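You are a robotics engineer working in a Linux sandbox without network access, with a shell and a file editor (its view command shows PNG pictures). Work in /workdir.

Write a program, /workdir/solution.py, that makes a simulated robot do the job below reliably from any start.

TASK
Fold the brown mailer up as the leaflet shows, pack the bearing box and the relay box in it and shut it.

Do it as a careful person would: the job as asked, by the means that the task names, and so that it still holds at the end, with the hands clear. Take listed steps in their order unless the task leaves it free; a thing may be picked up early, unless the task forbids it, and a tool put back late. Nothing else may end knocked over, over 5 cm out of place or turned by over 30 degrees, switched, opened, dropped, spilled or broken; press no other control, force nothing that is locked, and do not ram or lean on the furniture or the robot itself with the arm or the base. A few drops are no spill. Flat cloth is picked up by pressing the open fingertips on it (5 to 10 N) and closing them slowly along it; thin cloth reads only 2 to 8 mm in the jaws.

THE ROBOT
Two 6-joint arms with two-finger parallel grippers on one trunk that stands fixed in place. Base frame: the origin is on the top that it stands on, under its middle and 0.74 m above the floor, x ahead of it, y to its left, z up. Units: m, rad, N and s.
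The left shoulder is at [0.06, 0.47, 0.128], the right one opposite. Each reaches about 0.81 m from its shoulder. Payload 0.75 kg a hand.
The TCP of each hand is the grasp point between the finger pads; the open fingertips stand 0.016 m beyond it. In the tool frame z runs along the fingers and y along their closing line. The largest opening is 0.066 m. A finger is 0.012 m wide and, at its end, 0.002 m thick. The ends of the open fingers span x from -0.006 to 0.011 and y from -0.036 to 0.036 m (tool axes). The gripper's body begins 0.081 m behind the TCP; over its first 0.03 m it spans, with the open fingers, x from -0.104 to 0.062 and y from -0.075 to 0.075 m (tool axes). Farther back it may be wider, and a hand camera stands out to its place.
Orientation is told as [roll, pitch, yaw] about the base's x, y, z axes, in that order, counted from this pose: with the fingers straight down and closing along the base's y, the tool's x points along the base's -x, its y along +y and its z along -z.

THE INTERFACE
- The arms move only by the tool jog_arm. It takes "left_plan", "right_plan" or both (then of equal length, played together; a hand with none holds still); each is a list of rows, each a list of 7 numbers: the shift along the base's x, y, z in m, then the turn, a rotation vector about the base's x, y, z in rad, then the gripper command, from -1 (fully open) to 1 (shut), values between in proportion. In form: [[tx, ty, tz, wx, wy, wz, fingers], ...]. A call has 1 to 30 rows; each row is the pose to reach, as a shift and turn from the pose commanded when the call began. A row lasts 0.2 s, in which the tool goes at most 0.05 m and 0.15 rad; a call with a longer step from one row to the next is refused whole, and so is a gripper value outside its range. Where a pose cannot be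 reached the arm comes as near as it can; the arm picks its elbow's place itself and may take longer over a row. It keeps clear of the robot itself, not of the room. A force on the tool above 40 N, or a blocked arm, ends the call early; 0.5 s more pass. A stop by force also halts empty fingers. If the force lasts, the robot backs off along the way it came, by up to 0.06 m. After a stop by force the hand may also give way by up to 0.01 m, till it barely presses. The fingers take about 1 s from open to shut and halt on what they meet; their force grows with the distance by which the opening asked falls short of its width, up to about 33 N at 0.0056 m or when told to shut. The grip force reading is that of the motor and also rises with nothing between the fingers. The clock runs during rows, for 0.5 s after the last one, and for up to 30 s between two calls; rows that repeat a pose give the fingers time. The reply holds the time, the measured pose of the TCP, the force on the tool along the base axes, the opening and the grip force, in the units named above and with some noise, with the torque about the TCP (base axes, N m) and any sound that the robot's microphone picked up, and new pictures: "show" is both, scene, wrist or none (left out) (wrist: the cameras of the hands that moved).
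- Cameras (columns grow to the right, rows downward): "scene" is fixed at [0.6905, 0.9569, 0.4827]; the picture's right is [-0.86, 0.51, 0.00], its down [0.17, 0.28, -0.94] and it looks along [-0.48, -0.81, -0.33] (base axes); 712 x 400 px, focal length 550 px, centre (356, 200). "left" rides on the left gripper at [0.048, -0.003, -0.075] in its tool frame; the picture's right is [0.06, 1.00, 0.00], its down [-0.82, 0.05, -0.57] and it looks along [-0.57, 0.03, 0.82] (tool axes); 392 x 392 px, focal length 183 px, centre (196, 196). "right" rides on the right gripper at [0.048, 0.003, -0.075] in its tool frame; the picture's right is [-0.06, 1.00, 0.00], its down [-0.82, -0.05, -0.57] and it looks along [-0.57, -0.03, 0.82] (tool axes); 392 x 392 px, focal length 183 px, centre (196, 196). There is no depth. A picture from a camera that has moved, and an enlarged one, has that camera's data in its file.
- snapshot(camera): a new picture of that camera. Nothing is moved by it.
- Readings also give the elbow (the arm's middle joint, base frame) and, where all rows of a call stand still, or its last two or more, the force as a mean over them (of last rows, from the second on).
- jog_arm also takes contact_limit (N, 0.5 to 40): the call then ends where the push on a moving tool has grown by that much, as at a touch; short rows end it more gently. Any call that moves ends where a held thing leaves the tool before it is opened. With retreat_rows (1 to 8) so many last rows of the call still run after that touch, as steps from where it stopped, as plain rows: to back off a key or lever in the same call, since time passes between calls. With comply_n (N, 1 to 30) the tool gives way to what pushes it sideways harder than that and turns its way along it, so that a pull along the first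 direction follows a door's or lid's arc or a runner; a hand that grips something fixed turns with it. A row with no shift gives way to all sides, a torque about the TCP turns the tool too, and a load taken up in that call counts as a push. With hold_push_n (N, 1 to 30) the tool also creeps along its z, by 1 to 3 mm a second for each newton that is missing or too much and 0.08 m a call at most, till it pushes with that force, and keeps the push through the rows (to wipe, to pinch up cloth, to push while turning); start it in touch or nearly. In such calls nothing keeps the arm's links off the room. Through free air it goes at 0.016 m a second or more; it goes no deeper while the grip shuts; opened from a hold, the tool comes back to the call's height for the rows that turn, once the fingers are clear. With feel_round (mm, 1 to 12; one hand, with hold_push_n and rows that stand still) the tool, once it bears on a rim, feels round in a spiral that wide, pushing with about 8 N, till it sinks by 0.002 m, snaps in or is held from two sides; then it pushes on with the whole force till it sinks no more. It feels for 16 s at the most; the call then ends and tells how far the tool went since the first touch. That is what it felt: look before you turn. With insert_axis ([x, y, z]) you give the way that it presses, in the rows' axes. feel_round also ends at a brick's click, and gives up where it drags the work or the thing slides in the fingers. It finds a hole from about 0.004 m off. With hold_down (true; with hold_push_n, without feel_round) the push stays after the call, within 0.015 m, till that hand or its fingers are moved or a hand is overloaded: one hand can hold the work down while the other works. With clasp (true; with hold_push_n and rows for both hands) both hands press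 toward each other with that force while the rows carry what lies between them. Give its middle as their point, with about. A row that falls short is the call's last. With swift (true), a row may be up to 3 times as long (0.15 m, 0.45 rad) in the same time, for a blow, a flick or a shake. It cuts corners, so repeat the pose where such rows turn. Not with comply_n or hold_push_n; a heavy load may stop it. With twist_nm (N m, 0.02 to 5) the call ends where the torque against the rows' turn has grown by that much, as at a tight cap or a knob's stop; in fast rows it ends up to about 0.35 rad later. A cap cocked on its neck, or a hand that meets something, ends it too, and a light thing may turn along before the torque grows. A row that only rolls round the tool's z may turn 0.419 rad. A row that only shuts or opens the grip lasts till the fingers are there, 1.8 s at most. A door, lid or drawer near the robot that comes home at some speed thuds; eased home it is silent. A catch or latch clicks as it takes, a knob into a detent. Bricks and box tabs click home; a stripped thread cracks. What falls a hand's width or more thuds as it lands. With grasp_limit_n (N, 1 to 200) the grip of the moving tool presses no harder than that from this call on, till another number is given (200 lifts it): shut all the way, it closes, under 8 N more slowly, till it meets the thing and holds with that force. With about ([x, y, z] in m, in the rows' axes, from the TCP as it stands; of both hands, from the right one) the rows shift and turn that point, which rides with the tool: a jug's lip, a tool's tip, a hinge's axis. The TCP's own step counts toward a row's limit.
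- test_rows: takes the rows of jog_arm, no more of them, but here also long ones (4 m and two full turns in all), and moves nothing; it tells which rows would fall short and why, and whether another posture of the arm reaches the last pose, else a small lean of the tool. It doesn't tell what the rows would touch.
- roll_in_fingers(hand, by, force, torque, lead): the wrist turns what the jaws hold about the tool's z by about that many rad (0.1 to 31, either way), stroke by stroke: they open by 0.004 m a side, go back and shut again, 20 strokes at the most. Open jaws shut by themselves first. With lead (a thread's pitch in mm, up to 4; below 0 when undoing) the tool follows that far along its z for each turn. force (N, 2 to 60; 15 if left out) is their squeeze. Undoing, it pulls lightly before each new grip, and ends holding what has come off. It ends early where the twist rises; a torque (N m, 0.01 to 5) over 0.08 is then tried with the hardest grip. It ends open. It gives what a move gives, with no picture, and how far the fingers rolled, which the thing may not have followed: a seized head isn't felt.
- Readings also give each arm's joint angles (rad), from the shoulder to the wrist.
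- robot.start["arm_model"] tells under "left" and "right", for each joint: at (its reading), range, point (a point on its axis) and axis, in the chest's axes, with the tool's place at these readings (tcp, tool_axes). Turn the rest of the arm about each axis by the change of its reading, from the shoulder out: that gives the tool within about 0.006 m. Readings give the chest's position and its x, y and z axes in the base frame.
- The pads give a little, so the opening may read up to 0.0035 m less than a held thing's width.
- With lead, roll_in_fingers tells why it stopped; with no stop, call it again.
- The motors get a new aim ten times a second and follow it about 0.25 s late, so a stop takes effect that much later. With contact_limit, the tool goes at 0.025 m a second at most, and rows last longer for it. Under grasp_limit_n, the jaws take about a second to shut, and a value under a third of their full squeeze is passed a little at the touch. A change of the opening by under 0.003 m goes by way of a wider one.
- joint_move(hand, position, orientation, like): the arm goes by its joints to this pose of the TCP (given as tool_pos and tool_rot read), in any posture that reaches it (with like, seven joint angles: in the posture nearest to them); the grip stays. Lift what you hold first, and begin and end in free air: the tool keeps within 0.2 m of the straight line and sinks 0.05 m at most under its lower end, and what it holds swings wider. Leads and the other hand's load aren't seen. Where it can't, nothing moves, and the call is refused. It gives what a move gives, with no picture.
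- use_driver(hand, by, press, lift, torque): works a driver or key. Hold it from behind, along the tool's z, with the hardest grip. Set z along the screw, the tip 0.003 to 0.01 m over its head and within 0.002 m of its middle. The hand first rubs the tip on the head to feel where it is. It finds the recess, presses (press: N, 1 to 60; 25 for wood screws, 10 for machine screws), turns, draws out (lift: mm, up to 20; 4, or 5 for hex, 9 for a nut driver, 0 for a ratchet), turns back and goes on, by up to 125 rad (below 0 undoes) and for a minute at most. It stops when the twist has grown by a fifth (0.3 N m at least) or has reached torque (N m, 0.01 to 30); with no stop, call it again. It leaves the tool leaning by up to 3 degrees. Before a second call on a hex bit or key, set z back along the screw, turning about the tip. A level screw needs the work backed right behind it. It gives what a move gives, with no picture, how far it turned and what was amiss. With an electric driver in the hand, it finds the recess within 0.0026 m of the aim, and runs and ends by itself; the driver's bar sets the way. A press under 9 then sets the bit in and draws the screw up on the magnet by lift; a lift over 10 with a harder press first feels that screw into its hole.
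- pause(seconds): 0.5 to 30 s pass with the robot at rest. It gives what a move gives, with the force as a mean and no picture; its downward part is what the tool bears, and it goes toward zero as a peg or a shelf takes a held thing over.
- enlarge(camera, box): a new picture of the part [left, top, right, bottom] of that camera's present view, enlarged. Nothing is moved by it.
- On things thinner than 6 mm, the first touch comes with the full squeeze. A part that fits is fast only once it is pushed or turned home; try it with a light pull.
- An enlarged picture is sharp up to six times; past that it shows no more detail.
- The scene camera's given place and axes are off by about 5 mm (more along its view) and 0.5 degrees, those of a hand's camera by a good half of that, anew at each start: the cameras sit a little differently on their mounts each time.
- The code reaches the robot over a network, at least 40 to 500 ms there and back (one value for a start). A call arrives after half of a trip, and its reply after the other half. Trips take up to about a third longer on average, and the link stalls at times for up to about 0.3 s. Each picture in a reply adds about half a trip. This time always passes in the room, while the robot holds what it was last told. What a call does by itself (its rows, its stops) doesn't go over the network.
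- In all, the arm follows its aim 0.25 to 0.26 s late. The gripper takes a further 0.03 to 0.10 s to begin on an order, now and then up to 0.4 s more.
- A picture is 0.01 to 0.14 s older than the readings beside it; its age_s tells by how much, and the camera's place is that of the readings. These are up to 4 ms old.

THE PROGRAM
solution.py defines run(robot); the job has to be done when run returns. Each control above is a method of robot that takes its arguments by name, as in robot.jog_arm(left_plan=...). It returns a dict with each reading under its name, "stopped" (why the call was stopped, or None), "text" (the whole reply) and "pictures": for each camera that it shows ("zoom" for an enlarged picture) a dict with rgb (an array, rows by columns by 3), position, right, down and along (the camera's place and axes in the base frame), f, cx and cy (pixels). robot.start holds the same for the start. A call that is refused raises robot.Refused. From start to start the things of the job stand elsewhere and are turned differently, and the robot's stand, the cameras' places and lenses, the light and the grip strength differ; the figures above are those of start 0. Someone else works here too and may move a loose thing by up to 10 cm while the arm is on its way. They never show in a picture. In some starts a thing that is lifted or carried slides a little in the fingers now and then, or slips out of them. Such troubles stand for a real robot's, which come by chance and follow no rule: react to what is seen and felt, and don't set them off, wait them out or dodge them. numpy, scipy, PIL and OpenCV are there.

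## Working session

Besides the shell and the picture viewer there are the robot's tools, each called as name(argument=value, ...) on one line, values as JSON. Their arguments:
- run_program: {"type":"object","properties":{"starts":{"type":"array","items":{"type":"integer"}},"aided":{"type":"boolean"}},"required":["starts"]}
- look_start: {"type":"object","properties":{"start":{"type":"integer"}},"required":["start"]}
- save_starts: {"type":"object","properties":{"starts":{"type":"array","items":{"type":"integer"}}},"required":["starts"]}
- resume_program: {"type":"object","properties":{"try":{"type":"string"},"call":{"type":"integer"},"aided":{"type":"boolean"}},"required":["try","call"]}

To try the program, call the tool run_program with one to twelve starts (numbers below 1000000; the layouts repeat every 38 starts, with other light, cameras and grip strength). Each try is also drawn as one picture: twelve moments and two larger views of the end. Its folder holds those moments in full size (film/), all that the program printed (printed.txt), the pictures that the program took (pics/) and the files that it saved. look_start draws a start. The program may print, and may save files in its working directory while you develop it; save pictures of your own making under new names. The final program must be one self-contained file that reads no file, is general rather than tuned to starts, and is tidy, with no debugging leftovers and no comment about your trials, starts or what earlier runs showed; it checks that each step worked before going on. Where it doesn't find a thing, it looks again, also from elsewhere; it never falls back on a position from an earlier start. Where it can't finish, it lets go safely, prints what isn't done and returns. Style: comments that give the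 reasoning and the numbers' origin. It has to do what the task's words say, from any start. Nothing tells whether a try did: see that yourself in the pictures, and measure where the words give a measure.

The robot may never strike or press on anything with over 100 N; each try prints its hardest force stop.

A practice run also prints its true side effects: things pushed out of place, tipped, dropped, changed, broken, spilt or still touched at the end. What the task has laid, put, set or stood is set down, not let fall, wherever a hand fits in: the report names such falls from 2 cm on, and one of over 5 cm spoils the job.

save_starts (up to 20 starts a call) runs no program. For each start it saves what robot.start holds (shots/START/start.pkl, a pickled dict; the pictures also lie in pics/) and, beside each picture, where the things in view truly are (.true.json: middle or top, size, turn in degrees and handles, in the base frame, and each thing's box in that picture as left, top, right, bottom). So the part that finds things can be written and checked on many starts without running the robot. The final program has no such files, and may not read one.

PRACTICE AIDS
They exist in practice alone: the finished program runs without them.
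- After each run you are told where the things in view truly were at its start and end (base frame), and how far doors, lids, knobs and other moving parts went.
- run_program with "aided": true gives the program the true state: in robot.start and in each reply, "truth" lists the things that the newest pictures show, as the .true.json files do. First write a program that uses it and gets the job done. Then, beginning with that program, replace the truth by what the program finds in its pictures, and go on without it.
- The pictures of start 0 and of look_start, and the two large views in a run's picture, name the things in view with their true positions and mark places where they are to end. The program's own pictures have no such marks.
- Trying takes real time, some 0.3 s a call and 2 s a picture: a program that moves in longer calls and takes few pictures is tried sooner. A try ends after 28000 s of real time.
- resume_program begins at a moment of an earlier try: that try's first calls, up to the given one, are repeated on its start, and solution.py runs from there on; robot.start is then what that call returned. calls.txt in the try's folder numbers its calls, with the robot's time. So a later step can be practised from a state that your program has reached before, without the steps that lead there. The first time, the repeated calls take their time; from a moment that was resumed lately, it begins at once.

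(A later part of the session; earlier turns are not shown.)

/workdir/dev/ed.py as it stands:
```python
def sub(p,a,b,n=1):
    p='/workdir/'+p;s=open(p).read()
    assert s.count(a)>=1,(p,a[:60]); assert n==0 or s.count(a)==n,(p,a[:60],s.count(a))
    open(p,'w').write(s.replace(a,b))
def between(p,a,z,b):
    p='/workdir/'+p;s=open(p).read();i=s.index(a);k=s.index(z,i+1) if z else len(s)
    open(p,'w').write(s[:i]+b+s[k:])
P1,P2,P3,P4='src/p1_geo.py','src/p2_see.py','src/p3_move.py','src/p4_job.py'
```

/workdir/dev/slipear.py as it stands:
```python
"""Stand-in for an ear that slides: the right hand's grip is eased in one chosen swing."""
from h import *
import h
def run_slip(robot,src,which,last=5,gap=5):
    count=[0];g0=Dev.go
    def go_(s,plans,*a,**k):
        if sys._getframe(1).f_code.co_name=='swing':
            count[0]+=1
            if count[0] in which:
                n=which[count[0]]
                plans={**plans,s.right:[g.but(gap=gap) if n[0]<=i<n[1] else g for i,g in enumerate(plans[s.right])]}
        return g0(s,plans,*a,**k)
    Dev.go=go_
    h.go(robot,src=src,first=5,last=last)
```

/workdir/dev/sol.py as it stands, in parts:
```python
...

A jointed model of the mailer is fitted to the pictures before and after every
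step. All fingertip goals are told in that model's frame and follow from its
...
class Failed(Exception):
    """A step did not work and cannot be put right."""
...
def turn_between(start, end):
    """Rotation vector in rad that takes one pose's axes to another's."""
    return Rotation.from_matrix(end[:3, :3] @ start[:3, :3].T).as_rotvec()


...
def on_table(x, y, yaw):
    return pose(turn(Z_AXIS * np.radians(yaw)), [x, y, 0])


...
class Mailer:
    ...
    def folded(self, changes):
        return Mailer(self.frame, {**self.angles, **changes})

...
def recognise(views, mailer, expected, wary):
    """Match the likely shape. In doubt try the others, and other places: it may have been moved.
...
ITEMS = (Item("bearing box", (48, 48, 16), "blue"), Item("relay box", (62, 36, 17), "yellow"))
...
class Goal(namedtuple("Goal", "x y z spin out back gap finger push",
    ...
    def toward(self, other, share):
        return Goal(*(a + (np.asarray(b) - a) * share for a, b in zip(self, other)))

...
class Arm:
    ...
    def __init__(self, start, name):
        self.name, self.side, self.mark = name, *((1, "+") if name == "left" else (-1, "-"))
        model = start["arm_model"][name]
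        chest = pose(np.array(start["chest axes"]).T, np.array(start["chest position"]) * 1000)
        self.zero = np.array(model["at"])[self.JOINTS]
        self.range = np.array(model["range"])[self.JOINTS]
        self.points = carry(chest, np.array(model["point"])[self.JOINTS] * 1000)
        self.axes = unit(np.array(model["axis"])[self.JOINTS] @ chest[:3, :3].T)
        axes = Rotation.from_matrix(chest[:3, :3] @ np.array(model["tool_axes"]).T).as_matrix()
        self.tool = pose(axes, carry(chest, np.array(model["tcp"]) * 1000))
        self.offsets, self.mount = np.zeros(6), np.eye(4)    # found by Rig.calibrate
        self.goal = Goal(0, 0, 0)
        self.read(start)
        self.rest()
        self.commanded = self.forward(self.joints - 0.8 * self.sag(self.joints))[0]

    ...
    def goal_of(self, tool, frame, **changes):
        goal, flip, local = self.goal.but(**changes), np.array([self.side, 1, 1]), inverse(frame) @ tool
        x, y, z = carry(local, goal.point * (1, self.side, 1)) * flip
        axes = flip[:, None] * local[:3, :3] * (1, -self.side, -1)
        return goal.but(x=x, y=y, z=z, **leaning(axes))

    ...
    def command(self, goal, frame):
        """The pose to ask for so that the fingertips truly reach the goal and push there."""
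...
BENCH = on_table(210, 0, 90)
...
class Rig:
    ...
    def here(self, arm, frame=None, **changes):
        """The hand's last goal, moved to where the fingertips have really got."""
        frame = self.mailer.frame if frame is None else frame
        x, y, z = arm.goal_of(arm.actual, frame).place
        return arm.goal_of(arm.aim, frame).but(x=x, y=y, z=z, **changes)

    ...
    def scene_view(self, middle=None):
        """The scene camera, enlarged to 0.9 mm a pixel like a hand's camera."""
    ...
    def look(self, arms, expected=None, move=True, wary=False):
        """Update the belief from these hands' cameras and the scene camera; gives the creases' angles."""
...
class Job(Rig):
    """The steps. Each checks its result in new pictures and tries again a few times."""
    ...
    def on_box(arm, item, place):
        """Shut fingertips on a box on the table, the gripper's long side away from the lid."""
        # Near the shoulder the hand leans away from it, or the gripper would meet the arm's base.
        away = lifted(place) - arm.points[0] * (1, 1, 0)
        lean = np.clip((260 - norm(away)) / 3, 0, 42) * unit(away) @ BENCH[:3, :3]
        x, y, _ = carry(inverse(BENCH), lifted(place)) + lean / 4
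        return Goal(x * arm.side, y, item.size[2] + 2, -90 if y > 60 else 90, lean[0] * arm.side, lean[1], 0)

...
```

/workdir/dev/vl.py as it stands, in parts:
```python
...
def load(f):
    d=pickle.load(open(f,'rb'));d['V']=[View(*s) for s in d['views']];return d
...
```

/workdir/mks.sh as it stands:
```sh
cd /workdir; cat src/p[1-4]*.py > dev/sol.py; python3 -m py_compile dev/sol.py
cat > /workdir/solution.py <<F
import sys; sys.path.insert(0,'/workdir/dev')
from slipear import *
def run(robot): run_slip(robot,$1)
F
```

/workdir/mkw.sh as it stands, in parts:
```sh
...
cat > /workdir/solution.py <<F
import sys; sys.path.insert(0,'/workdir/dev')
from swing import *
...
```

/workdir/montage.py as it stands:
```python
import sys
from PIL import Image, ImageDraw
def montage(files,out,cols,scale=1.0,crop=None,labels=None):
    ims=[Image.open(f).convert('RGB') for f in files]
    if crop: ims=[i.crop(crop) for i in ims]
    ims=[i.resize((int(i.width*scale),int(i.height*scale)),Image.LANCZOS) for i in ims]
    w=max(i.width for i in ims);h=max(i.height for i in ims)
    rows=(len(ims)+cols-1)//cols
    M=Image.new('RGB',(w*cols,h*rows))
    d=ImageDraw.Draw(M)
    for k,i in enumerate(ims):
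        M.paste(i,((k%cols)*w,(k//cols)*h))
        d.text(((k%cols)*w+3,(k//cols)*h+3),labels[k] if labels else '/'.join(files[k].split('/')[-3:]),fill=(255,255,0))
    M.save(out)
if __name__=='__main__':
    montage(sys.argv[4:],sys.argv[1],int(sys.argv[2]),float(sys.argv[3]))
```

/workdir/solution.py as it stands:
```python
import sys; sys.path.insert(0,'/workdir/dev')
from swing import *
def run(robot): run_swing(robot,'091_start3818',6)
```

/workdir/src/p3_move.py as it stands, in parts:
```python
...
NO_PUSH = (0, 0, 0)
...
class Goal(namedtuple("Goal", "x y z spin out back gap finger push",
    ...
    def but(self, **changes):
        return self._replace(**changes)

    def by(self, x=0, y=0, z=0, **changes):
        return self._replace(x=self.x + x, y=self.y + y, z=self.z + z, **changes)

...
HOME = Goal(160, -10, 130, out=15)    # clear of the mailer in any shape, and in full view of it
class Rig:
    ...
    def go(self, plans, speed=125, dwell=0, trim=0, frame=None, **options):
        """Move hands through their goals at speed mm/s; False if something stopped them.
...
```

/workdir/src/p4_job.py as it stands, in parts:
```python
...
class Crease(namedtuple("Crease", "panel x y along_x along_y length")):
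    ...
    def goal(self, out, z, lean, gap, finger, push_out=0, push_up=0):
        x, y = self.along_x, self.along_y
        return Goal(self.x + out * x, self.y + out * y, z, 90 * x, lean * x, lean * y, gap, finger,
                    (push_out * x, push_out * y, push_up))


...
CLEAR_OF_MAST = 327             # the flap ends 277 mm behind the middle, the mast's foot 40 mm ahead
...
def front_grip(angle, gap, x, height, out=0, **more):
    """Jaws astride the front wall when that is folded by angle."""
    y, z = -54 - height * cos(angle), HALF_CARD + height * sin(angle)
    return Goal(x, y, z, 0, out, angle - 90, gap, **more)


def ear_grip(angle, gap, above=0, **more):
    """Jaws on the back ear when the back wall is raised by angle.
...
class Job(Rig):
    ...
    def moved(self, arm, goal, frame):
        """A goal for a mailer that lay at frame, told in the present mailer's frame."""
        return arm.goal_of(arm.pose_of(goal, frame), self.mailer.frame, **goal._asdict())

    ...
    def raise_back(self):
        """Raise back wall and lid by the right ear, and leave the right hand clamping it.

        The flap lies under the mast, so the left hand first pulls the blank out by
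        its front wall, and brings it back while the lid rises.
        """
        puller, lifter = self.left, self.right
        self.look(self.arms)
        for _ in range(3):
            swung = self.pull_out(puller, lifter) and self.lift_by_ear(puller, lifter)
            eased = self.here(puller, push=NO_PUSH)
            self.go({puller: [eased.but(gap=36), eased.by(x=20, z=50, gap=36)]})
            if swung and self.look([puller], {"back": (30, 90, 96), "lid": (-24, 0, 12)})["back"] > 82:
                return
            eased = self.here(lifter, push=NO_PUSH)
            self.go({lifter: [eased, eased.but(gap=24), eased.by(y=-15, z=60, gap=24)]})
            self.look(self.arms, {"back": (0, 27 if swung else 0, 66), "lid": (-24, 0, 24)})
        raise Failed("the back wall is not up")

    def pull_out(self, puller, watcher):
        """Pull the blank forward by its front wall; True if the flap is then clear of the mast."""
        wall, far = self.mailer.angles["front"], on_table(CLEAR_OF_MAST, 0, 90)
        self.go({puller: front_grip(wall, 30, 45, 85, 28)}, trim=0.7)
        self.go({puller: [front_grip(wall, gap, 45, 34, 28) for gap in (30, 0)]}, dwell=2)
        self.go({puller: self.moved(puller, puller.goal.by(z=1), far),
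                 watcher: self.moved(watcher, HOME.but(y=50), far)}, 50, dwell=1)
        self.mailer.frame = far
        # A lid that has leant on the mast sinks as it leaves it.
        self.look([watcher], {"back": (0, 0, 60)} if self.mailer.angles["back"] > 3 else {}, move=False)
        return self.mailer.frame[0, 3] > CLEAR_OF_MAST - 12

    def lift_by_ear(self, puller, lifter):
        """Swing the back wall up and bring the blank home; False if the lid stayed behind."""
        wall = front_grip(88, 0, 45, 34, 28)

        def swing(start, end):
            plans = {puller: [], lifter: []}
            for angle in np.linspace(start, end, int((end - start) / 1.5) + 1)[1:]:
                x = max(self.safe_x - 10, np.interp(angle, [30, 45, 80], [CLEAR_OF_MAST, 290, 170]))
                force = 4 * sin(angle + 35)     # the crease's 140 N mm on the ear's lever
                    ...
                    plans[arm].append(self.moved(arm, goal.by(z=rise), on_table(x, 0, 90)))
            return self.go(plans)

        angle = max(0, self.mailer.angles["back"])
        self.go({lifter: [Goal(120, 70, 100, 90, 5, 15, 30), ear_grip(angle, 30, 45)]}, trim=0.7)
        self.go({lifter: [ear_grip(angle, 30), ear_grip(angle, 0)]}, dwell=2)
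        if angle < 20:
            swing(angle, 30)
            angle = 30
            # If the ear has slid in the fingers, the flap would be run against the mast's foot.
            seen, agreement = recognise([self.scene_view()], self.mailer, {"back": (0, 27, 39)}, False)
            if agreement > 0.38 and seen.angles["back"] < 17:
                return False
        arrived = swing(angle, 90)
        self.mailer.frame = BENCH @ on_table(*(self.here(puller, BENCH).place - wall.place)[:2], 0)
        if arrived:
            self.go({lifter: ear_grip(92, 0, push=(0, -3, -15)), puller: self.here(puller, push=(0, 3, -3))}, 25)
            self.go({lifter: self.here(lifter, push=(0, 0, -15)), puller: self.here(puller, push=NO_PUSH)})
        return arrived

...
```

resume_program(try="091_start3818", call=197, aided=true)

```text
start 3818: the program ran to its end; ended at 451 s after 31 calls; force stops 0; side effects: spares mailer left back ear is still touched; picture: runs/105_start3818/film.png
truly, at the start (base frame, m): brown mailer middle [0.132, 0.017, 0.002], turned 103.0 degrees; bearing box middle [0.0, -0.206, 0.008], turned -62.0 degrees; brown mailer inside top [0.128, 0.016, 0.003], turned 103.0 degrees; relay box middle [0.006, 0.328, 0.009], turned -145.0 degrees; brown mailer front wall middle [0.213, 0.036, 0.002], turned to 0.0 degrees (shut 90.0, open 0.0); brown mailer left front ear middle [0.237, -0.075, 0.002], turned to -0.0 degrees (shut 90.0, open 0.0); brown mailer left outer wall middle [0.159, -0.103, 0.002], turned to -0.0 degrees (shut 90.0, open 0.0); brown mailer right front ear middle [0.186, 0.146, 0.002], turned to -0.0 degrees (shut 90.0, open 0.0); brown mailer left wall top middle [0.167, -0.135, 0.002], turned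 to 0.0 degrees (shut 90.0, open 0.0); brown mailer left inner wall middle [0.174, -0.166, 0.002], turned to 0.0 degrees (shut 90.0, open 0.0); brown mailer right outer wall middle [0.104, 0.137, 0.002], turned to -0.0 degrees (shut 90.0, open 0.0); brown mailer back wall middle [0.05, -0.002, 0.002], turned to -0.0 degrees (shut 90.0, open 0.0); brown mailer left back ear middle [0.077, -0.112, 0.002], turned to 0.0 degrees (shut 90.0, open 0.0); brown mailer right wall top middle [0.097, 0.169, 0.002], turned to 0.0 degrees (shut 90.0, open 0.0); brown mailer right inner wall middle [0.089, 0.2, 0.002], turned to 0.0 degrees (shut 90.0, open 0.0); brown mailer right back ear middle [0.026, 0.109, 0.002], turned to 0.0 degrees (shut 90.0, open 0.0)
truly, at the end (base frame, m): brown mailer middle [0.189, 0.002, 0.002], turned 92.0 degrees; bearing box middle [0.0, -0.206, 0.008], turned -62.0 degrees; brown mailer inside top [0.185, 0.002, 0.004], turned 92.0 degrees; relay box middle [0.006, 0.328, 0.009], turned -145.0 degrees; brown mailer left back ear middle [0.163, -0.09, 0.029], turned to 88.9 degrees (shut 90.0, open 0.0); brown mailer left front ear middle [0.223, -0.086, 0.031], turned to 94.3 degrees (shut 90.0, open 0.0); brown mailer left outer wall middle [0.193, -0.121, 0.002], turned to 0.8 degrees (shut 90.0, open 0.0); brown mailer left lid wing middle [0.144, -0.104, 0.113], turned to 0.8 degrees (shut 90.0, open 0.0); brown mailer left wall top middle [0.194, -0.154, 0.002], turned to 1.1 degrees (shut 90.0, open 0.0); brown mailer back wall middle [0.136, 0.0, 0.032], turned to 92.5 degrees (shut 90.0, open 0.0); brown mailer left inner wall middle [0.195, -0.185, 0.01], turned to 14.2 degrees (shut 90.0, open 0.0); brown mailer right lid wing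 middle [0.138, 0.103, 0.115], turned to 0.5 degrees (shut 90.0, open 0.0); brown mailer lid middle [0.141, -0.001, 0.114], turned to 0.7 degrees (shut 90.0, open 0.0); brown mailer front wall middle [0.244, 0.003, 0.031], turned to 87.9 degrees (shut 90.0, open 0.0); brown mailer right front ear middle [0.218, 0.091, 0.032], turned to 92.4 degrees (shut 90.0, open 0.0); brown mailer right inner wall middle [0.183, 0.189, 0.012], turned to 14.7 degrees (shut 90.0, open 0.0)
truly, parts that move: brown mailer front wall turns from 90 (shut) to 0 (open) degrees: 0 at the start, 0 to 92.5 on the way, 87.9 at the end; brown mailer left front ear turns from 90 (shut) to 0 (open) degrees: -0 at the start, -0 to 94.3 on the way, 94.3 at the end; brown mailer left outer wall turns from 90 (shut) to 0 (open) degrees: -0 at the start, -0 to 1.3 on the way, 0.8 at the end; brown mailer right front ear turns from 90 (shut) to 0 (open) degrees: -0 at the start, -0 to 92.5 on the way, 92.4 at the end; brown mailer left wall top turns from 90 (shut) to 0 (open) degrees: 0 at the start, 0 to 1.1 on the way, 1.1 at the end; brown mailer left inner wall turns from 90 (shut) to 0 (open) degrees: 0 at the start, 0 to 14.2 on the way, 14.2 at the end; brown mailer right outer wall turns from 90 (shut) to 0 (open) degrees: -0 at the start, -0 to -0 on the way, 0 at the end; brown mailer back wall turns from 90 (shut) to 0 (open) degrees: -0 at the start, -0 to 92.6 on the way, 92.5 at the end
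```

```bash
cd /workdir && cat runs/105_start3818/out.txt; grep look runs/105_start3818/log.txt | grep -v stand_b
```

```text
-- M [334.  -4.   6.] 90.0 t 2 back 1 front 84 L [ 47. -58.  38.] e [ 1. -0.  2.] R ear(73 55) e [1. 1. 2.] g 0.0 lean 50
-- M [335.  -3.   6.] 90.0 t 2 back 1 front 84 L [ 46. -58.  38.] e [ 2. -0.  1.] R ear(40 25) e [-0. -1.  0.] g 32.9 lean 50
sw M [336.   0.   5.] 91.0 t 2 back 6 front 90 L [ 46. -56.  35.] e [ 1.  4. -5.] R ear(38 30) e [-1. -2. -2.] g 33.2 lean 41
sw M [335.   1.   9.] 91.0 t 3 back 14 front 92 L [ 45. -57.  37.] e [ 1.  4. -7.] R ear(38 36) e [-1. -1. -1.] g 32.7 lean 32
sw M [336.   1.  10.] 92.0 t 4 back 22 front 92 L [ 45. -57.  38.] e [ 1.  4. -8.] R ear(41 38) e [ 0. -2.  0.] g 33.2 lean 23
sw M [336.   1.  10.] 91.0 t 4 back 24 front 92 L [ 46. -56.  38.] e [ 1.  4. -7.] R ear(40 39) e [ 0. -2.  1.] g 33.8 lean 20
sw M [315.   2.   9.] 92.0 t 5 back 33 front 92 L [ 45. -57.  37.] e [ 2.  6. -9.] R ear(42 37) e [ 2. -1.  1.] g 33.4 lean 11
sw M [290.   3.   6.] 92.0 t 5 back 42 front 92 L [ 45. -57.  34.] e [ 2.  6. -8.] R ear(41 34) e [ 2. -1.  2.] g 33.3 lean 2
sw M [265.   3.   2.] 92.0 t 4 back 51 front 92 L [ 45. -56.  30.] e [ 7.  7. -5.] R ear(38 31) e [ 9. -2.  5.] g 33.2 lean -6
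sw M [233.   1.   2.] 92.0 t 0 back 64 front 90 L [ 46. -56.  33.] e [ 6.  6. -3.] R ear(39 27) e [ 8. -2.  3.] g 32.5 lean -15
sw M [202.   1.   2.] 92.0 t 0 back 73 front 90 L [ 46. -56.  32.] e [ 6.  6. -3.] R ear(39 27) e [ 8. -1.  4.] g 33.1 lean -24
sw M [189.   2.   2.] 92.0 t 0 back 78 front 90 L [ 45. -56.  32.] e [ 6.  6. -3.] R ear(39 26) e [ 6. -1.  5.] g 33.4 lean -30
sw M [189.   2.   2.] 92.0 t 0 back 79 front 90 L [ 45. -56.  32.] e [ 6.  6. -3.] R ear(39 26) e [ 3. -1.  7.] g 33.3 lean -30
-- M [189.   2.   2.] 92.0 t 0 back 93 front 90 L [ 45. -56.  33.] e [-0.  0.  0.] R ear(38 28) e [ 6. -6.  1.] g 33.3 lean -30
-- M [189.   2.   2.] 92.0 t 0 back 92 front 88 L [ 45. -57.  32.] e [ 2.  0. -0.] R ear(38 28) e [-0. -0.  0.] g 33.1 lean -29
ok5@227 DONE t=451
look 201 q0.56 0s M(209 -1 91)  err(0.3 -1.2 0.3) 
look 206 q0.56 0s M(323 -2 90)  err(0.1 2.4 0.0) 
look 213 q0.57 5s M(369 -8 92) back=25 err(-11.5 -41.6 0.8) front:85/92 bear-:95/91
look 226 q0.50 0s M(181 3 92) back=93 lid=0 err(-0.6 -0.2 0.1) bear-:95/89
```

```bash
cd /workdir && sh mks.sh "'091_start3818',{2:(14,40)},7"
```

```text
(no output)
```

resume_program(try="091_start3818", call=197, aided=true)

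```text
start 3818: the program ran to its end; ended at 694 s after 136 calls; force stops 0; side effects: none; picture: runs/106_start3818/film.png
truly, at the start (base frame, m): brown mailer middle [0.132, 0.017, 0.002], turned 103.0 degrees; bearing box middle [0.0, -0.206, 0.008], turned -62.0 degrees; brown mailer inside top [0.128, 0.016, 0.003], turned 103.0 degrees; relay box middle [0.006, 0.328, 0.009], turned -145.0 degrees; brown mailer front wall middle [0.213, 0.036, 0.002], turned to 0.0 degrees (shut 90.0, open 0.0); brown mailer left front ear middle [0.237, -0.075, 0.002], turned to -0.0 degrees (shut 90.0, open 0.0); brown mailer left outer wall middle [0.159, -0.103, 0.002], turned to -0.0 degrees (shut 90.0, open 0.0); brown mailer right front ear middle [0.186, 0.146, 0.002], turned to -0.0 degrees (shut 90.0, open 0.0); brown mailer left wall top middle [0.167, -0.135, 0.002], turned to 0.0 degrees (shut 90.0, open 0.0); brown mailer left inner wall middle [0.174, -0.166, 0.002], turned to 0.0 degrees (shut 90.0, open 0.0); brown mailer right outer wall middle [0.104, 0.137, 0.002], turned to -0.0 degrees (shut 90.0, open 0.0); brown mailer back wall middle [0.05, -0.002, 0.002], turned to -0.0 degrees (shut 90.0, open 0.0); brown mailer left back ear middle [0.077, -0.112, 0.002], turned to 0.0 degrees (shut 90.0, open 0.0); brown mailer right wall top middle [0.097, 0.169, 0.002], turned to 0.0 degrees (shut 90.0, open 0.0); brown mailer right inner wall middle [0.089, 0.2, 0.002], turned to 0.0 degrees (shut 90.0, open 0.0); brown mailer right back ear middle [0.026, 0.109, 0.002], turned to 0.0 degrees (shut 90.0, open 0.0)
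truly, at the end (base frame, m): brown mailer middle [0.194, -0.002, 0.002], turned 88.0 degrees; brown mailer inside top [0.19, -0.002, 0.003], turned 88.0 degrees; relay box middle [0.006, 0.328, 0.009], turned -145.0 degrees; brown mailer right lid wing middle [0.132, 0.103, 0.113], turned to 0.4 degrees (shut 90.0, open 0.0); brown mailer right wall top middle [0.197, 0.088, 0.061], turned to 88.7 degrees (shut 90.0, open 0.0); brown mailer left wall top middle [0.191, -0.093, 0.061], turned to 87.7 degrees (shut 90.0, open 0.0); brown mailer left lid wing middle [0.125, -0.104, 0.113], turned to 0.6 degrees (shut 90.0, open 0.0); brown mailer left front ear middle [0.223, -0.094, 0.031], turned to 89.4 degrees (shut 90.0, open 0.0); brown mailer right front ear middle [0.229, 0.086, 0.031], turned to 89.4 degrees (shut 90.0, open 0.0); brown mailer right outer wall middle [0.198, 0.091, 0.031], turned to 89.5 degrees (shut 90.0, open 0.0); brown mailer left outer wall middle [0.191, -0.096, 0.031], turned to 89.5 degrees (shut 90.0, open 0.0); brown mailer right inner wall middle [0.197, 0.084, 0.032], turned to 90.6 degrees (shut 90.0, open 0.0); brown mailer left inner wall middle [0.191, -0.089, 0.032], turned to 91.6 degrees (shut 90.0, open 0.0); brown mailer right back ear middle [0.164, 0.089, 0.032], turned to 89.4 degrees (shut 90.0, open 0.0); brown mailer left back ear middle [0.157, -0.091, 0.032], turned to 89.5 degrees (shut 90.0, open 0.0); brown mailer lid middle [0.128, 0.0, 0.112], turned to 0.1 degrees (shut 90.0, open 0.0)
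truly, parts that move: brown mailer front wall turns from 90 (shut) to 0 (open) degrees: 0 at the start, 0 to 92.6 on the way, 86.6 at the end; brown mailer left front ear turns from 90 (shut) to 0 (open) degrees: -0 at the start, -0 to 103.6 on the way, 89.4 at the end; brown mailer left outer wall turns from 90 (shut) to 0 (open) degrees: -0 at the start, -0 to 90.8 on the way, 89.5 at the end; brown mailer right front ear turns from 90 (shut) to 0 (open) degrees: -0 at the start, -0 to 93.8 on the way, 89.4 at the end; brown mailer left wall top turns from 90 (shut) to 0 (open) degrees: 0 at the start, 0 to 89.9 on the way, 87.7 at the end; brown mailer left inner wall turns from 90 (shut) to 0 (open) degrees: 0 at the start, 0 to 110.5 on the way, 91.6 at the end; brown mailer right outer wall turns from 90 (shut) to 0 (open) degrees: -0 at the start, -0 to 90.5 on the way, 89.5 at the end; brown mailer back wall turns from 90 (shut) to 0 (open) degrees: -0 at the start, -0 to 92.6 on the way, 83.9 at the end
```

```bash
cd /workdir && cat runs/106_start3818/out.txt; sed -n '/== 5/,/== 6/p' runs/106_start3818/log.txt | tail -n +10 | cut -c1-200 | sed 's/^\([0-9]*\) [a-z_:0-9]*\//\1 /'
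```

```text
ok5@249 ok6@291   !! 311 roll_side:1411/roll_over:1438 ['stopped in row 6 (right hand): the held thing left the tool; the commanded pose is now the']
ok7@332 DONE t=694
209 swing:1348 +[ 51 -60  41] e[ 4 -1 -5] F[ 1 -6 -8] w2 -[90 67 53] e[2 0 1] F[11  8 -2] w2 | front=92 back=26 bear-=92 dM(4 -2 2) t4
look 210 q0.53 5s M(362 -5 92) back=26 err(-9.0 -34.2 1.4) front:88/92 bear-:95/92
211 swing:1348 +[45 90 34] e[-2 -4 -2] F[-10  -9   2] w2 -[ 91 160  44] e[  2 -17   7] F[-2 -1  3] w6 | back=38 bear-=95 dM(-2 152 -1) t5
212 swing:1348 +[ 46 101  33] e[ 0  7 -2] F[-5 -7  2] w2 -[ 91 165  39] e[  1 -12   1] F[11  7  1] w6 | back=40 dM(2 12 -1) t5
213 lift_by_ear:1363 +[ 45 -53  34] e[0 2 0] F[-6 -7  5] w2 -[89 13 33] e[ -1 -13  -4] F[-7 -4 11] w0 | fear-=93 back=42 dM(0 0 1) t3
214 lift_by_ear:1364 +[ 45 -53  34] e[0 0 0] F[-5 -4 -1] w2 -[88 15 31] e[-2  1 -1] F[11  7 18] w0 | fear-=96 back=44 dM(0 0 0) t2
215 raise_back:1313 +[ 65 -54  80] e[ 0 -1 -3] F[-1  0 -8] w36 | back=46
216 stand_back:821 +[161 -54 127] e[ 1  0 -3] F[-4 -3 -2] w66 | lid=10
look 218 q0.59 0s M(164 1 89) back=47 lid=8 err(0.5 0.4 0.4) 
219 raise_back:1317 -[87 -3 88] e[ 0  0 -2] F[-1  0 -7] w24 | back=25 lid=2 dM(-2 -59 -3) t9
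220 stand_back:821 +[159 -55 132] e[-1 -1  2] F[-2 -2 -4] w66 -[160 -59 129] e[ 0 -1 -1] F[-11  -7   2] w66 |  dM(0 0 -0) t9
look 223 q0.25 15s M(234 7 86) back=40 lid=-6 err(9.5 -10.9 -1.1) back:40/25 lid:-6/2
224 look:833 +[159 -54 156] e[ 0  1 -1] F[-2 -1 -7] w66 -[161 -59 153] e[ 1  0 -1] F[ 0 -1 -8] w66 |  dM(0 0 -0) t9
look 227 q0.24 15s M(232 3 86) back=36 lid=-3 err(5.6 -9.0 -0.8) back:36/25 lid:-3/2
228 look:833 +[159 -54 181] e[ 0  0 -1] F[-1 -1 -6] w66 -[163 -58 178] e[ 2  1 -1] F[ 0  0 -8] w66 |  dM(0 0 -0) t9
look 231 q0.33 15s M(235 5 86) back=31 lid=4 err(8.1 -12.4 -1.0) front:87/93 back:31/25
232 pull_out:1324 +[ 45 -58  89] e[0 0 2] F[8 6 1] w30 | front=88 dM(0 0 -0) t9
233 pull_out:1325 +[ 42 -55  35] e[-3  1 -1] F[1 0 5] w3 | front=93 dM(1 -6 -1) t9
234 pull_out:1326 +[  49 -145   37] e[0 0 1] F[ 7 10  0] w2 -[163 -52 131] e[0 0 1] F[ 8  6 -2] w66 | front=85 back=20 dM(2 -96 4) t2
look 236 q0.58 0s M(325 -3 90) back=17 err(3.5 0.1 0.0) 
237 lift_by_ear:1351 -[ 90 107  74] e[0 1 0] F[10  1 -1] w30 |  dM(0 -1 0) t2
238 lift_by_ear:1352 -[92 79 37] e[ 2 -2  0] F[2 0 2] w2 | bear-=90 dM(2 -1 -1) t3
239 swing:1348 +[ 52 -57  39] e[ 5  1 -6] F[ -7 -15  -4] w2 -[91 66 51] e[ 4 -4 -1] F[12  9 -3] w2 | front=92 back=29 dM(4 0 2) t2
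look 240 q0.55 0s M(334 2 91) back=30 err(1.5 -7.4 0.1) front:89/92 bear-:95/91
241 swing:1348 +[51 73 41] e[  3 -23   6] F[ -1 -12  10] w3 -[ 88 160  48] e[  1 -19  10] F[ 2  0 11] w2 | back=75 dM(2 130 -2) t0
242 swing:1348 +[49 88 41] e[ 2 -7  6] F[ -3 -11  11] w2 -[ 88 172  45] e[ 1 -7  7] F[15  7 12] w2 | back=81 bear-=93 dM(-1 16 -0) t0
243 lift_by_ear:1363 +[ 48 -52  42] e[3 3 0] F[10  2 -1] w2 -[93 20 38] e[ 3 -7  1] F[18 10 22] w2 | back=93 bear-=91 dM(2 2 1) t0
244 lift_by_ear:1364 +[ 48 -53  41] e[ 0 -1  0] F[-9 -7  2] w2 -[93 20 38] e[0 0 0] F[15  9 19] w2 | front=90
245 raise_back:1313 +[ 67 -54  88] e[-1 -1 -4] F[-3 -1 -6] w36 | 
246 stand_back:821 +[159 -38 126] e[ 0  1 -4] F[-10  -6  -1] w66 | 
look 248 q0.48 0s M(178 1 90) back=93 lid=0 err(0.3 0.3 0.4) 
249 wait:700 | 
== 6 roll the left side wall
```

```bash
cd /workdir && grep -n "def recognise" -A42 src/p2_see.py; grep -n "def find_item" -B22 -A70 src/p2_see.py
```

```text
237:def recognise(views, mailer, expected, wary):
238-    """Match the likely shape. In doubt try the others, and other places: it may have been moved.
239-
240-    expected gives (lowest, likely, highest) for each crease that has moved.
241-    """
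242-    def shaped(share):
243-        return mailer.folded({name: np.interp(share, (-1, 0, 1), span) for name, span in expected.items()})
244-
245-    found, agreement = match(views, shaped(0), expected, 0)
246-    if agreement > 0.43 and norm((found.frame - mailer.frame)[:2, 3]) < 12 and not wary:
247-        return found, agreement
248-    shares = (-1, -0.8, -0.6, -0.4, -0.2, 0, 0.5, 1) if expected else (0,)
249-    return max((match(views, shaped(share), expected, reach) for share in shares for reach in (0, 150)),
250-               key=lambda result: result[1])
251-
252-
253-Item = namedtuple("Item", "name size hue")
254-ITEMS = (Item("bearing box", (48, 48, 16), "blue"), Item("relay box", (62, 36, 17), "yellow"))
255-
256-
257-def item_pixels(view, item):
258-    if item.hue == "blue":
259-        return (view.blueness > 0.55) & (view.redness < -0.42)
260-    return (view.blueness < -0.55) & (view.redness > -0.2)
261-
262-
263-Sighting = namedtuple("Sighting", "misfit place yaw")
264-SHARP = 1.8     # misfit in mm below which a box has been seen whole
265-
266-
267-def find_item(view, item, zone, floor=0.0):
268-    """The best match for a small box that lies in zone (a test on places), or None.
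269-
270-    The white label splits its coloured top, so patches less than a box's length
271-    apart are joined, and the hull round them is compared with the box's outline.
272-    """
273-    mask = cv2.morphologyEx(np.uint8(item_pixels(view, item)), cv2.MORPH_OPEN, np.ones((2, 2)))
274-    pixels = np.argwhere(mask)[:, ::-1] - 1.0       # an even kernel shifts the mask by a pixel
275-    spots = view.on_plane(pixels, floor + item.size[2] * 0.7)[:, :2]
276-    pixels, spots = pixels[zone(spots)], spots[zone(spots)]
277-    corners = grid((-0.5, 0.5), (-0.5, 0.5), (0, 1)) * item.size + Z_AXIS * floor
278-    ways = np.c_[cos(np.arange(0, 360, 10)), sin(np.arange(0, 360, 10))].T
279-    matches = []
245-    found, agreement = match(views, shaped(0), expected, 0)
246-    if agreement > 0.43 and norm((found.frame - mailer.frame)[:2, 3]) < 12 and not wary:
247-        return found, agreement
248-    shares = (-1, -0.8, -0.6, -0.4, -0.2, 0, 0.5, 1) if expected else (0,)
249-    return max((match(views, shaped(share), expected, reach) for share in shares for reach in (0, 150)),
250-               key=lambda result: result[1])
251-
252-
253-Item = namedtuple("Item", "name size hue")
254-ITEMS = (Item("bearing box", (48, 48, 16), "blue"), Item("relay box", (62, 36, 17), "yellow"))
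255-
256-
257-def item_pixels(view, item):
258-    if item.hue == "blue":
259-        return (view.blueness > 0.55) & (view.redness < -0.42)
260-    return (view.blueness < -0.55) & (view.redness > -0.2)
261-
262-
263-Sighting = namedtuple("Sighting", "misfit place yaw")
264-SHARP = 1.8     # misfit in mm below which a box has been seen whole
265-
266-
267:def find_item(view, item, zone, floor=0.0):
268-    """The best match for a small box that lies in zone (a test on places), or None.
269-
270-    The white label splits its coloured top, so patches less than a box's length
271-    apart are joined, and the hull round them is compared with the box's outline.
272-    """
273-    mask = cv2.morphologyEx(np.uint8(item_pixels(view, item)), cv2.MORPH_OPEN, np.ones((2, 2)))
274-    pixels = np.argwhere(mask)[:, ::-1] - 1.0       # an even kernel shifts the mask by a pixel
275-    spots = view.on_plane(pixels, floor + item.size[2] * 0.7)[:, :2]
276-    pixels, spots = pixels[zone(spots)], spots[zone(spots)]
277-    corners = grid((-0.5, 0.5), (-0.5, 0.5), (0, 1)) * item.size + Z_AXIS * floor
278-    ways = np.c_[cos(np.arange(0, 360, 10)), sin(np.arange(0, 360, 10))].T
279-    matches = []
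280-    for _ in range(5):
281-        if len(spots) < 20:
282-            break
283-        seeds = spots[::len(spots) // 20]
284-        middle = max(seeds, key=lambda seed: (norm(spots - seed) < 40).sum())
285-        middle = spots[norm(spots - middle) < 70].mean(0)
286-        near = norm(spots - middle) < 70
287-        extent = (pixels[near] @ ways).max(0)
288-        pixels, spots = pixels[~near], spots[~near]
289-
290-        def misfit(place):
291-            # Blur takes up to 3 pixels off the coloured patches, all round.
292-            excess = (view.project(carry(on_table(*place), corners)) @ ways).max(0) - extent
293-            return excess - np.clip(excess.mean(), 0, 3)
294-
295-        best = min((least_squares(misfit, [*middle, yaw], loss="soft_l1", max_nfev=25)
296-                    for yaw in (0, 45, 90, 135)), key=lambda result: result.cost)
297-        pixel = norm(lifted(middle) - view.camera[:3, 3]) / view.focal
298-        matches.append(Sighting(pixel * np.sqrt(np.mean(best.fun ** 2)), best.x[:2], best.x[2]))
299-    return min((found for found in matches if found.misfit < 22),
300-               key=lambda found: found.misfit, default=None)
```

```bash
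cd /workdir && python3 - <<'E'
import sys; sys.path.insert(0,'dev')
from ed import *
between(P4,"        puller, lifter = self.left, self.right\n","    def lift_by_ear(",'''        puller, lifter = self.left, self.right
        self.look(self.arms)
        for _ in range(4):
            # One hand always keeps hold, as the floor may overhang the table's edge.
            if not 1 < puller.width < 6:
                self.grip_front(puller)
            if not lifter.goal.gap:
                eased = self.here(lifter, push=NO_PUSH)
                self.go({lifter: [eased, eased.but(gap=24), eased.by(y=-15, z=60, gap=24, back=0)]})
            if self.pull_out(puller, lifter) and self.lift_by_ear(puller, lifter):
                eased = self.here(puller, push=NO_PUSH)
                self.go({puller: [eased.but(gap=36), eased.by(x=20, z=50, gap=36)]})
                if self.look([puller], {"back": (30, 90, 96), "lid": (-24, 0, 12)})["back"] > 82:
                    return
        raise Failed("the back wall is not up")

    def grip_front(self, arm):
        wall = self.mailer.angles["front"]
        self.go({arm: [self.here(arm, z=100, gap=30), front_grip(wall, 30, 45, 85, 28)]}, trim=0.7)
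        self.go({arm: [front_grip(wall, gap, 45, 34, 28) for gap in (30, 0)]}, dwell=2)

    def pull_out(self, puller, watcher):
        """Pull the blank forward by its front wall; True if the flap is then clear of the mast."""
        far = on_table(CLEAR_OF_MAST, 0, 90)
        self.go({puller: self.moved(puller, self.here(puller, z=36.5, push=NO_PUSH), far),
                 watcher: self.moved(watcher, HOME.but(y=50), far)}, 50, dwell=1)
        self.mailer.frame = far
        # A lid that has been let go, or has leant on the mast, sinks back.
        sunk = {"back": (0, 9, 60), "lid": (-12, 0, 12)} if self.mailer.angles["back"] > 3 else {}
        self.look([watcher], sunk, move=False)
        return self.mailer.frame[0, 3] > CLEAR_OF_MAST - 12

''')
sub(P4,"""            seen, agreement = recognise([self.scene_view()], self.mailer, {"back": (0, 27, 39)}, False)
""","""            self.mailer = self.mailer.folded({"back": angle})
            seen, agreement = recognise([self.scene_view()], self.mailer, {"back": (0, 27, 39)}, False)
""")
sub(P4,"""            angle = 30
            # If the ear has slid in the fingers, the flap would be run against the mast's foot.
            self.mailer = self.mailer.folded({"back": angle})
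""","""            angle, self.mailer = 30, self.mailer.folded({"back": 30})
            # If the ear has slid in the fingers, the flap would be run against the mast's foot.
""")
sub(P4,"""            self.go({lifter: ear_grip(92, 0, push=(0, -3, -15)), puller: self.here(puller, push=(0, 3, -3))}, 25)
""","""            self.go({lifter: ear_grip(92, 0, push=(0, -3, -15)),
                     puller: self.here(puller, push=(0, 3, -3))}, 25)
""")
sub(P3,"return arm.goal_of(arm.aim, frame).but(x=x, y=y, z=z, **changes)","return arm.goal_of(arm.aim, frame).but(x=x, y=y, z=z).but(**changes)")
E
cat > solution.py <<'E'
def run(robot):
    print(robot.start['text'][:1800])
    robot.enlarge(camera='scene',box=[150,60,600,330])
    robot.snapshot(camera='right')
E
```

```text
(no output)
```

resume_program(try="089_start3833", call=316)

```text
start 3833: the program ran to its end; ended at 607 s after 2 calls; force stops 0; side effects: none; picture: runs/107_start3833/film.png
truly, at the start (base frame, m): brown mailer middle [0.223, -0.076, 0.002], turned 105.0 degrees; bearing box middle [0.219, -0.383, 0.008], turned -54.0 degrees; brown mailer inside top [0.219, -0.077, 0.003], turned 105.0 degrees; relay box middle [0.092, 0.198, 0.009], turned 95.0 degrees; brown mailer right front ear middle [0.273, 0.055, 0.002], turned to -0.0 degrees (shut 90.0, open 0.0); brown mailer front wall middle [0.303, -0.054, 0.002], turned to 0.0 degrees (shut 90.0, open 0.0); brown mailer right outer wall middle [0.191, 0.043, 0.002], turned to -0.0 degrees (shut 90.0, open 0.0); brown mailer right wall top middle [0.183, 0.075, 0.002], turned to 0.0 degrees (shut 90.0, open 0.0); brown mailer right inner wall middle [0.174, 0.106, 0.002], turned to 0.0 degrees (shut 90.0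, open 0.0); brown mailer left inner wall middle [0.272, -0.257, 0.002], turned to 0.0 degrees (shut 90.0, open 0.0); brown mailer left front ear middle [0.332, -0.164, 0.002], turned to -0.0 degrees (shut 90.0, open 0.0); brown mailer right back ear middle [0.114, 0.013, 0.002], turned to 0.0 degrees (shut 90.0, open 0.0); brown mailer back wall middle [0.142, -0.097, 0.002], turned to -0.0 degrees (shut 90.0, open 0.0); brown mailer left wall top middle [0.263, -0.226, 0.002], turned to 0.0 degrees (shut 90.0, open 0.0); brown mailer left outer wall middle [0.255, -0.194, 0.002], turned to -0.0 degrees (shut 90.0, open 0.0); brown mailer left back ear middle [0.173, -0.207, 0.002], turned to 0.0 degrees (shut 90.0, open 0.0)
truly, at the end (base frame, m): brown mailer middle [0.21, -0.001, 0.002], turned 90.0 degrees; bearing box middle [0.147, -0.424, 0.008], turned -53.0 degrees; brown mailer inside top [0.206, -0.001, 0.003], turned 90.0 degrees; relay box middle [0.092, 0.198, 0.009], turned 95.0 degrees; brown mailer right lid wing middle [0.145, 0.103, 0.113], turned to 0.7 degrees (shut 90.0, open 0.0); brown mailer right wall top middle [0.21, 0.09, 0.061], turned to 88.9 degrees (shut 90.0, open 0.0); brown mailer right outer wall middle [0.21, 0.093, 0.031], turned to 89.5 degrees (shut 90.0, open 0.0); brown mailer right front ear middle [0.243, 0.089, 0.031], turned to 89.4 degrees (shut 90.0, open 0.0); brown mailer right inner wall middle [0.21, 0.086, 0.032], turned to 90.4 degrees (shut 90.0, open 0.0); brown mailer left lid wing middle [0.145, -0.104, 0.113], turned to 0.6 degrees (shut 90.0, open 0.0); brown mailer left wall top middle [0.21, -0.091, 0.061], turned to 87.9 degrees (shut 90.0, open 0.0); brown mailer left outer wall middle [0.21, -0.094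, 0.031], turned to 89.5 degrees (shut 90.0, open 0.0); brown mailer left back ear middle [0.177, -0.091, 0.032], turned to 89.4 degrees (shut 90.0, open 0.0); brown mailer left inner wall middle [0.21, -0.087, 0.032], turned to 91.4 degrees (shut 90.0, open 0.0); brown mailer left front ear middle [0.242, -0.091, 0.031], turned to 89.4 degrees (shut 90.0, open 0.0); brown mailer lid middle [0.145, -0.001, 0.112], turned to 0.4 degrees (shut 90.0, open 0.0)
truly, parts that move: brown mailer right front ear turns from 90 (shut) to 0 (open) degrees: -0 at the start, -27.8 to 158.4 on the way, 89.4 at the end; brown mailer front wall turns from 90 (shut) to 0 (open) degrees: 0 at the start, 0 to 148.3 on the way, 86.3 at the end; brown mailer right outer wall turns from 90 (shut) to 0 (open) degrees: -0 at the start, -0.2 to 90.5 on the way, 89.5 at the end; brown mailer right wall top turns from 90 (shut) to 0 (open) degrees: 0 at the start, 0 to 97.9 on the way, 88.9 at the end; brown mailer right inner wall turns from 90 (shut) to 0 (open) degrees: 0 at the start, 0 to 109.2 on the way, 90.4 at the end; brown mailer left inner wall turns from 90 (shut) to 0 (open) degrees: 0 at the start, 0 to 110.8 on the way, 91.4 at the end; brown mailer left front ear turns from 90 (shut) to 0 (open) degrees: -0 at the start, -27.8 to 158.9 on the way, 89.4 at the end; brown mailer right back ear turns from 90 (shut) to 0 (open) degrees: 0 at the start, 0 to 172 on the way, 89.4 at the end
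time_s: 606.8
left_tool_pos: [0.2255, 0.1535, 0.149]
left_tool_rot: [0.028, -0.305, -1.567]
left_force: [1.6, -4.5, -1.7]
left_moment: [-0.02, 0.03, 0.01]
left_grip_width: 0.0653
left_grip_force: 0.0
left_joint angles: [1.014, -0.14, 0.0, 2.03, 0.161, 0.983, -0.62]
left_elbow: [0.0689, 0.4552, 0.4331]
right_tool_pos: [0.1935, -0.2417, 0.0775]
right_tool_rot: [-0.016, 0.0, -0.002]
right_force: [0.7, 2.4, -8.6]
right_moment: [0.31, -0.22, -0.02]
right_grip_width: 0.066
right_grip_force: 0.1
right_joint angles: [1.047, -0.159, 0.0, 2.278, -0.009, 1.037, 1.052]
right_elbow: [0.066, -0.4601, 0.434]
right joints allow a turn about the tool's z of: [1.92, -4.014]
chest position: [0.0, -0.0001, 0.1281]
chest axes: [[1.0, 0.0, 0.0], [0.0, 1.0, 0.0], [0.0, 0.0, 1.0]]
```

```bash
cd /workdir && cat src/p[1-4]*.py > dev/sol.py && cat > solution.py <<'E'
import sys; sys.path.insert(0,'/workdir/dev')
from sol import *
import pickle
np.set_printoptions(precision=2,suppress=True,linewidth=200)
def run(robot):
    sys.stdout=open('out.txt','w',buffering=1)
    st=dict(pickle.load(open('/workdir/shots/0/start.pkl','rb')));m=st['arm_model'];p=st['pictures']
    print('arm_model' in robot.start);st.update(robot.start);st['pictures']=p
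    class R: start=st
    j=Job(R);j.robot=robot;a=j.right;print(a.range,a.points[0])
    j0=a.aimed_joints
    def test(goals):
        a.aimed_joints=j0;rows=[];last=a.goal_of(a.actual,BENCH)
        for g in goals:
            for s in np.linspace(0,1,15)[1:]: T=a.command(last.toward(g,s),BENCH)
            last=g
            rows.append(np.r_[(T-a.reading)[:3,3]/1000,turn_between(a.reading,T),1-2*g.gap/66].round(5).tolist())
        r=robot.test_rows(right_plan=rows)
        return 'out%.0f back%.0f'%(a.goal.out,a.goal.back),a.aimed_joints,r['text'][:330].replace('\n',' ')
    for place in ((147,-424),(160,-417),(175,-409),(100,-380),(60,-370),(20,-380)):
        g=j.on_box(a,ITEMS[0],np.array(place,float))
        print(place,np.round(g[:6]),*test([g.by(z=100,gap=66),g.by(z=45,gap=66),g]))
    robot.enlarge(camera='scene',box=[200,60,500,230])
E
ls shots | head -3
```

```text
0
1
10
```

resume_program(try="089_start3833", call=316)

```text
start 3833: the program ran to its end; ended at 609 s after 7 calls; force stops 0; side effects: none; picture: runs/108_start3833/film.png
truly, at the start (base frame, m): brown mailer middle [0.223, -0.076, 0.002], turned 105.0 degrees; bearing box middle [0.219, -0.383, 0.008], turned -54.0 degrees; brown mailer inside top [0.219, -0.077, 0.003], turned 105.0 degrees; relay box middle [0.092, 0.198, 0.009], turned 95.0 degrees; brown mailer right front ear middle [0.273, 0.055, 0.002], turned to -0.0 degrees (shut 90.0, open 0.0); brown mailer front wall middle [0.303, -0.054, 0.002], turned to 0.0 degrees (shut 90.0, open 0.0); brown mailer right outer wall middle [0.191, 0.043, 0.002], turned to -0.0 degrees (shut 90.0, open 0.0); brown mailer right wall top middle [0.183, 0.075, 0.002], turned to 0.0 degrees (shut 90.0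, open 0.0); brown mailer right inner wall middle [0.174, 0.106, 0.002], turned to 0.0 degrees (shut 90.0, open 0.0); brown mailer left inner wall middle [0.272, -0.257, 0.002], turned to 0.0 degrees (shut 90.0, open 0.0); brown mailer left front ear middle [0.332, -0.164, 0.002], turned to -0.0 degrees (shut 90.0, open 0.0); brown mailer right back ear middle [0.114, 0.013, 0.002], turned to 0.0 degrees (shut 90.0, open 0.0); brown mailer back wall middle [0.142, -0.097, 0.002], turned to -0.0 degrees (shut 90.0, open 0.0); brown mailer left wall top middle [0.263, -0.226, 0.002], turned to 0.0 degrees (shut 90.0, open 0.0); brown mailer left outer wall middle [0.255, -0.194, 0.002], turned to -0.0 degrees (shut 90.0, open 0.0); brown mailer left back ear middle [0.173, -0.207, 0.002], turned to 0.0 degrees (shut 90.0, open 0.0)
truly, at the end (base frame, m): brown mailer middle [0.21, -0.001, 0.002], turned 90.0 degrees; bearing box middle [0.147, -0.424, 0.008], turned -53.0 degrees; brown mailer inside top [0.206, -0.001, 0.003], turned 90.0 degrees; relay box middle [0.092, 0.198, 0.009], turned 95.0 degrees; brown mailer right lid wing middle [0.145, 0.103, 0.113], turned to 0.7 degrees (shut 90.0, open 0.0); brown mailer right wall top middle [0.21, 0.09, 0.061], turned to 88.9 degrees (shut 90.0, open 0.0); brown mailer right outer wall middle [0.21, 0.093, 0.031], turned to 89.5 degrees (shut 90.0, open 0.0); brown mailer right front ear middle [0.243, 0.089, 0.031], turned to 89.4 degrees (shut 90.0, open 0.0); brown mailer left lid wing middle [0.145, -0.104, 0.113], turned to 0.6 degrees (shut 90.0, open 0.0); brown mailer left wall top middle [0.21, -0.091, 0.061], turned to 87.9 degrees (shut 90.0, open 0.0); brown mailer left outer wall middle [0.21, -0.094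, 0.031], turned to 89.5 degrees (shut 90.0, open 0.0); brown mailer left back ear middle [0.177, -0.091, 0.032], turned to 89.4 degrees (shut 90.0, open 0.0); brown mailer left inner wall middle [0.21, -0.087, 0.032], turned to 91.4 degrees (shut 90.0, open 0.0); brown mailer left front ear middle [0.242, -0.091, 0.031], turned to 89.4 degrees (shut 90.0, open 0.0); brown mailer lid middle [0.145, -0.001, 0.112], turned to 0.4 degrees (shut 90.0, open 0.0); brown mailer tuck flap middle [0.137, -0.001, 0.19], turned to -0.0 degrees (shut 90.0, open 0.0)
truly, parts that move: brown mailer right front ear turns from 90 (shut) to 0 (open) degrees: -0 at the start, -0 to 89.4 on the way, 89.4 at the end; brown mailer front wall turns from 90 (shut) to 0 (open) degrees: 0 at the start, 0 to 0 on the way, 0 at the end; brown mailer right outer wall turns from 90 (shut) to 0 (open) degrees: -0 at the start, -0 to 89.5 on the way, 89.5 at the end; brown mailer right wall top turns from 90 (shut) to 0 (open) degrees: 0 at the start, 0 to 88.9 on the way, 88.9 at the end; brown mailer right inner wall turns from 90 (shut) to 0 (open) degrees: 0 at the start, 0 to 0 on the way, 0 at the end; brown mailer left inner wall turns from 90 (shut) to 0 (open) degrees: 0 at the start, 0 to 91.4 on the way, 91.4 at the end; brown mailer left front ear turns from 90 (shut) to 0 (open) degrees: -0 at the start, -0 to 89.4 on the way, 89.4 at the end; brown mailer right back ear turns from 90 (shut) to 0 (open) degrees: 0 at the start, 0 to 0 on the way, 0 at the end
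```

```bash
cd /workdir && cat runs/108_start3833/out.txt; python3 montage.py /tmp/m.png 3 0.9 runs/108_start3833/pics/*zoom.png $(ls runs/089_start3833/pics/*right.png | tail -3 | sed -n '1p;3p')
```

```text
True
[[-3.05  3.05]
 [-1.82  1.22]
 [ 0.03  3.11]
 [-3.05  3.05]
 [-1.83  2.2 ]
 [-3.05  3.05]] [  60.  -470.1   80.1]
(147, -424) [419.  54.  18.  90. -20. -37.] out-20 back-37 [ 0.51  0.07  2.46 -0.02  1.34  0.4 ] right hand would fall short: row 2, 3 (row 2: the arm would meet the robot's body; short by 0.009 m and 0.0 rad; no clear posture reaches the last pose from here; it does with the tool turned by [-0.419, 0.0, 0.314] rad about the base axes)
(160, -417) [412.  41.  18.  90. -20. -37.] out-20 back-37 [ 0.51  0.1   2.4  -0.02  1.35  0.4 ] every row is in reach
(175, -409) [404.  26.  18.  90. -20. -37.] out-20 back-37 [ 0.51  0.15  2.34 -0.02  1.38  0.4 ] every row is in reach
(100, -380) [370. 106.  18. -90. -38. -17.] out-38 back-17 [ 1.2   0.06  2.46 -0.01  1.34 -2.04] right hand would fall short: row 1, 2, 3 (row 1: joint 6 at its end (1 is at the shoulder); short by 0.072 m and 1.361 rad; no clear posture reaches the last pose from here)
(60, -370) [360. 150.  18. -90. -42.   0.] out-42 back0 [ 1.58  0.07  2.45  0.01  1.35 -1.57] right hand would fall short: row 1, 2, 3 (row 1: joint 6 at its end (1 is at the shoulder); short by 0.1 m and 1.693 rad; no clear posture reaches the last pose from here)
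(20, -380) [370. 194.  18. -90. -38.  17.] out-38 back17 [ 1.96  0.07  2.46  0.02  1.34 -1.09] right hand would fall short: row 3 (row 3: the arm would meet the robot's body; short by 0.046 m and 0.0 rad; no clear posture reaches the last pose from here)
```

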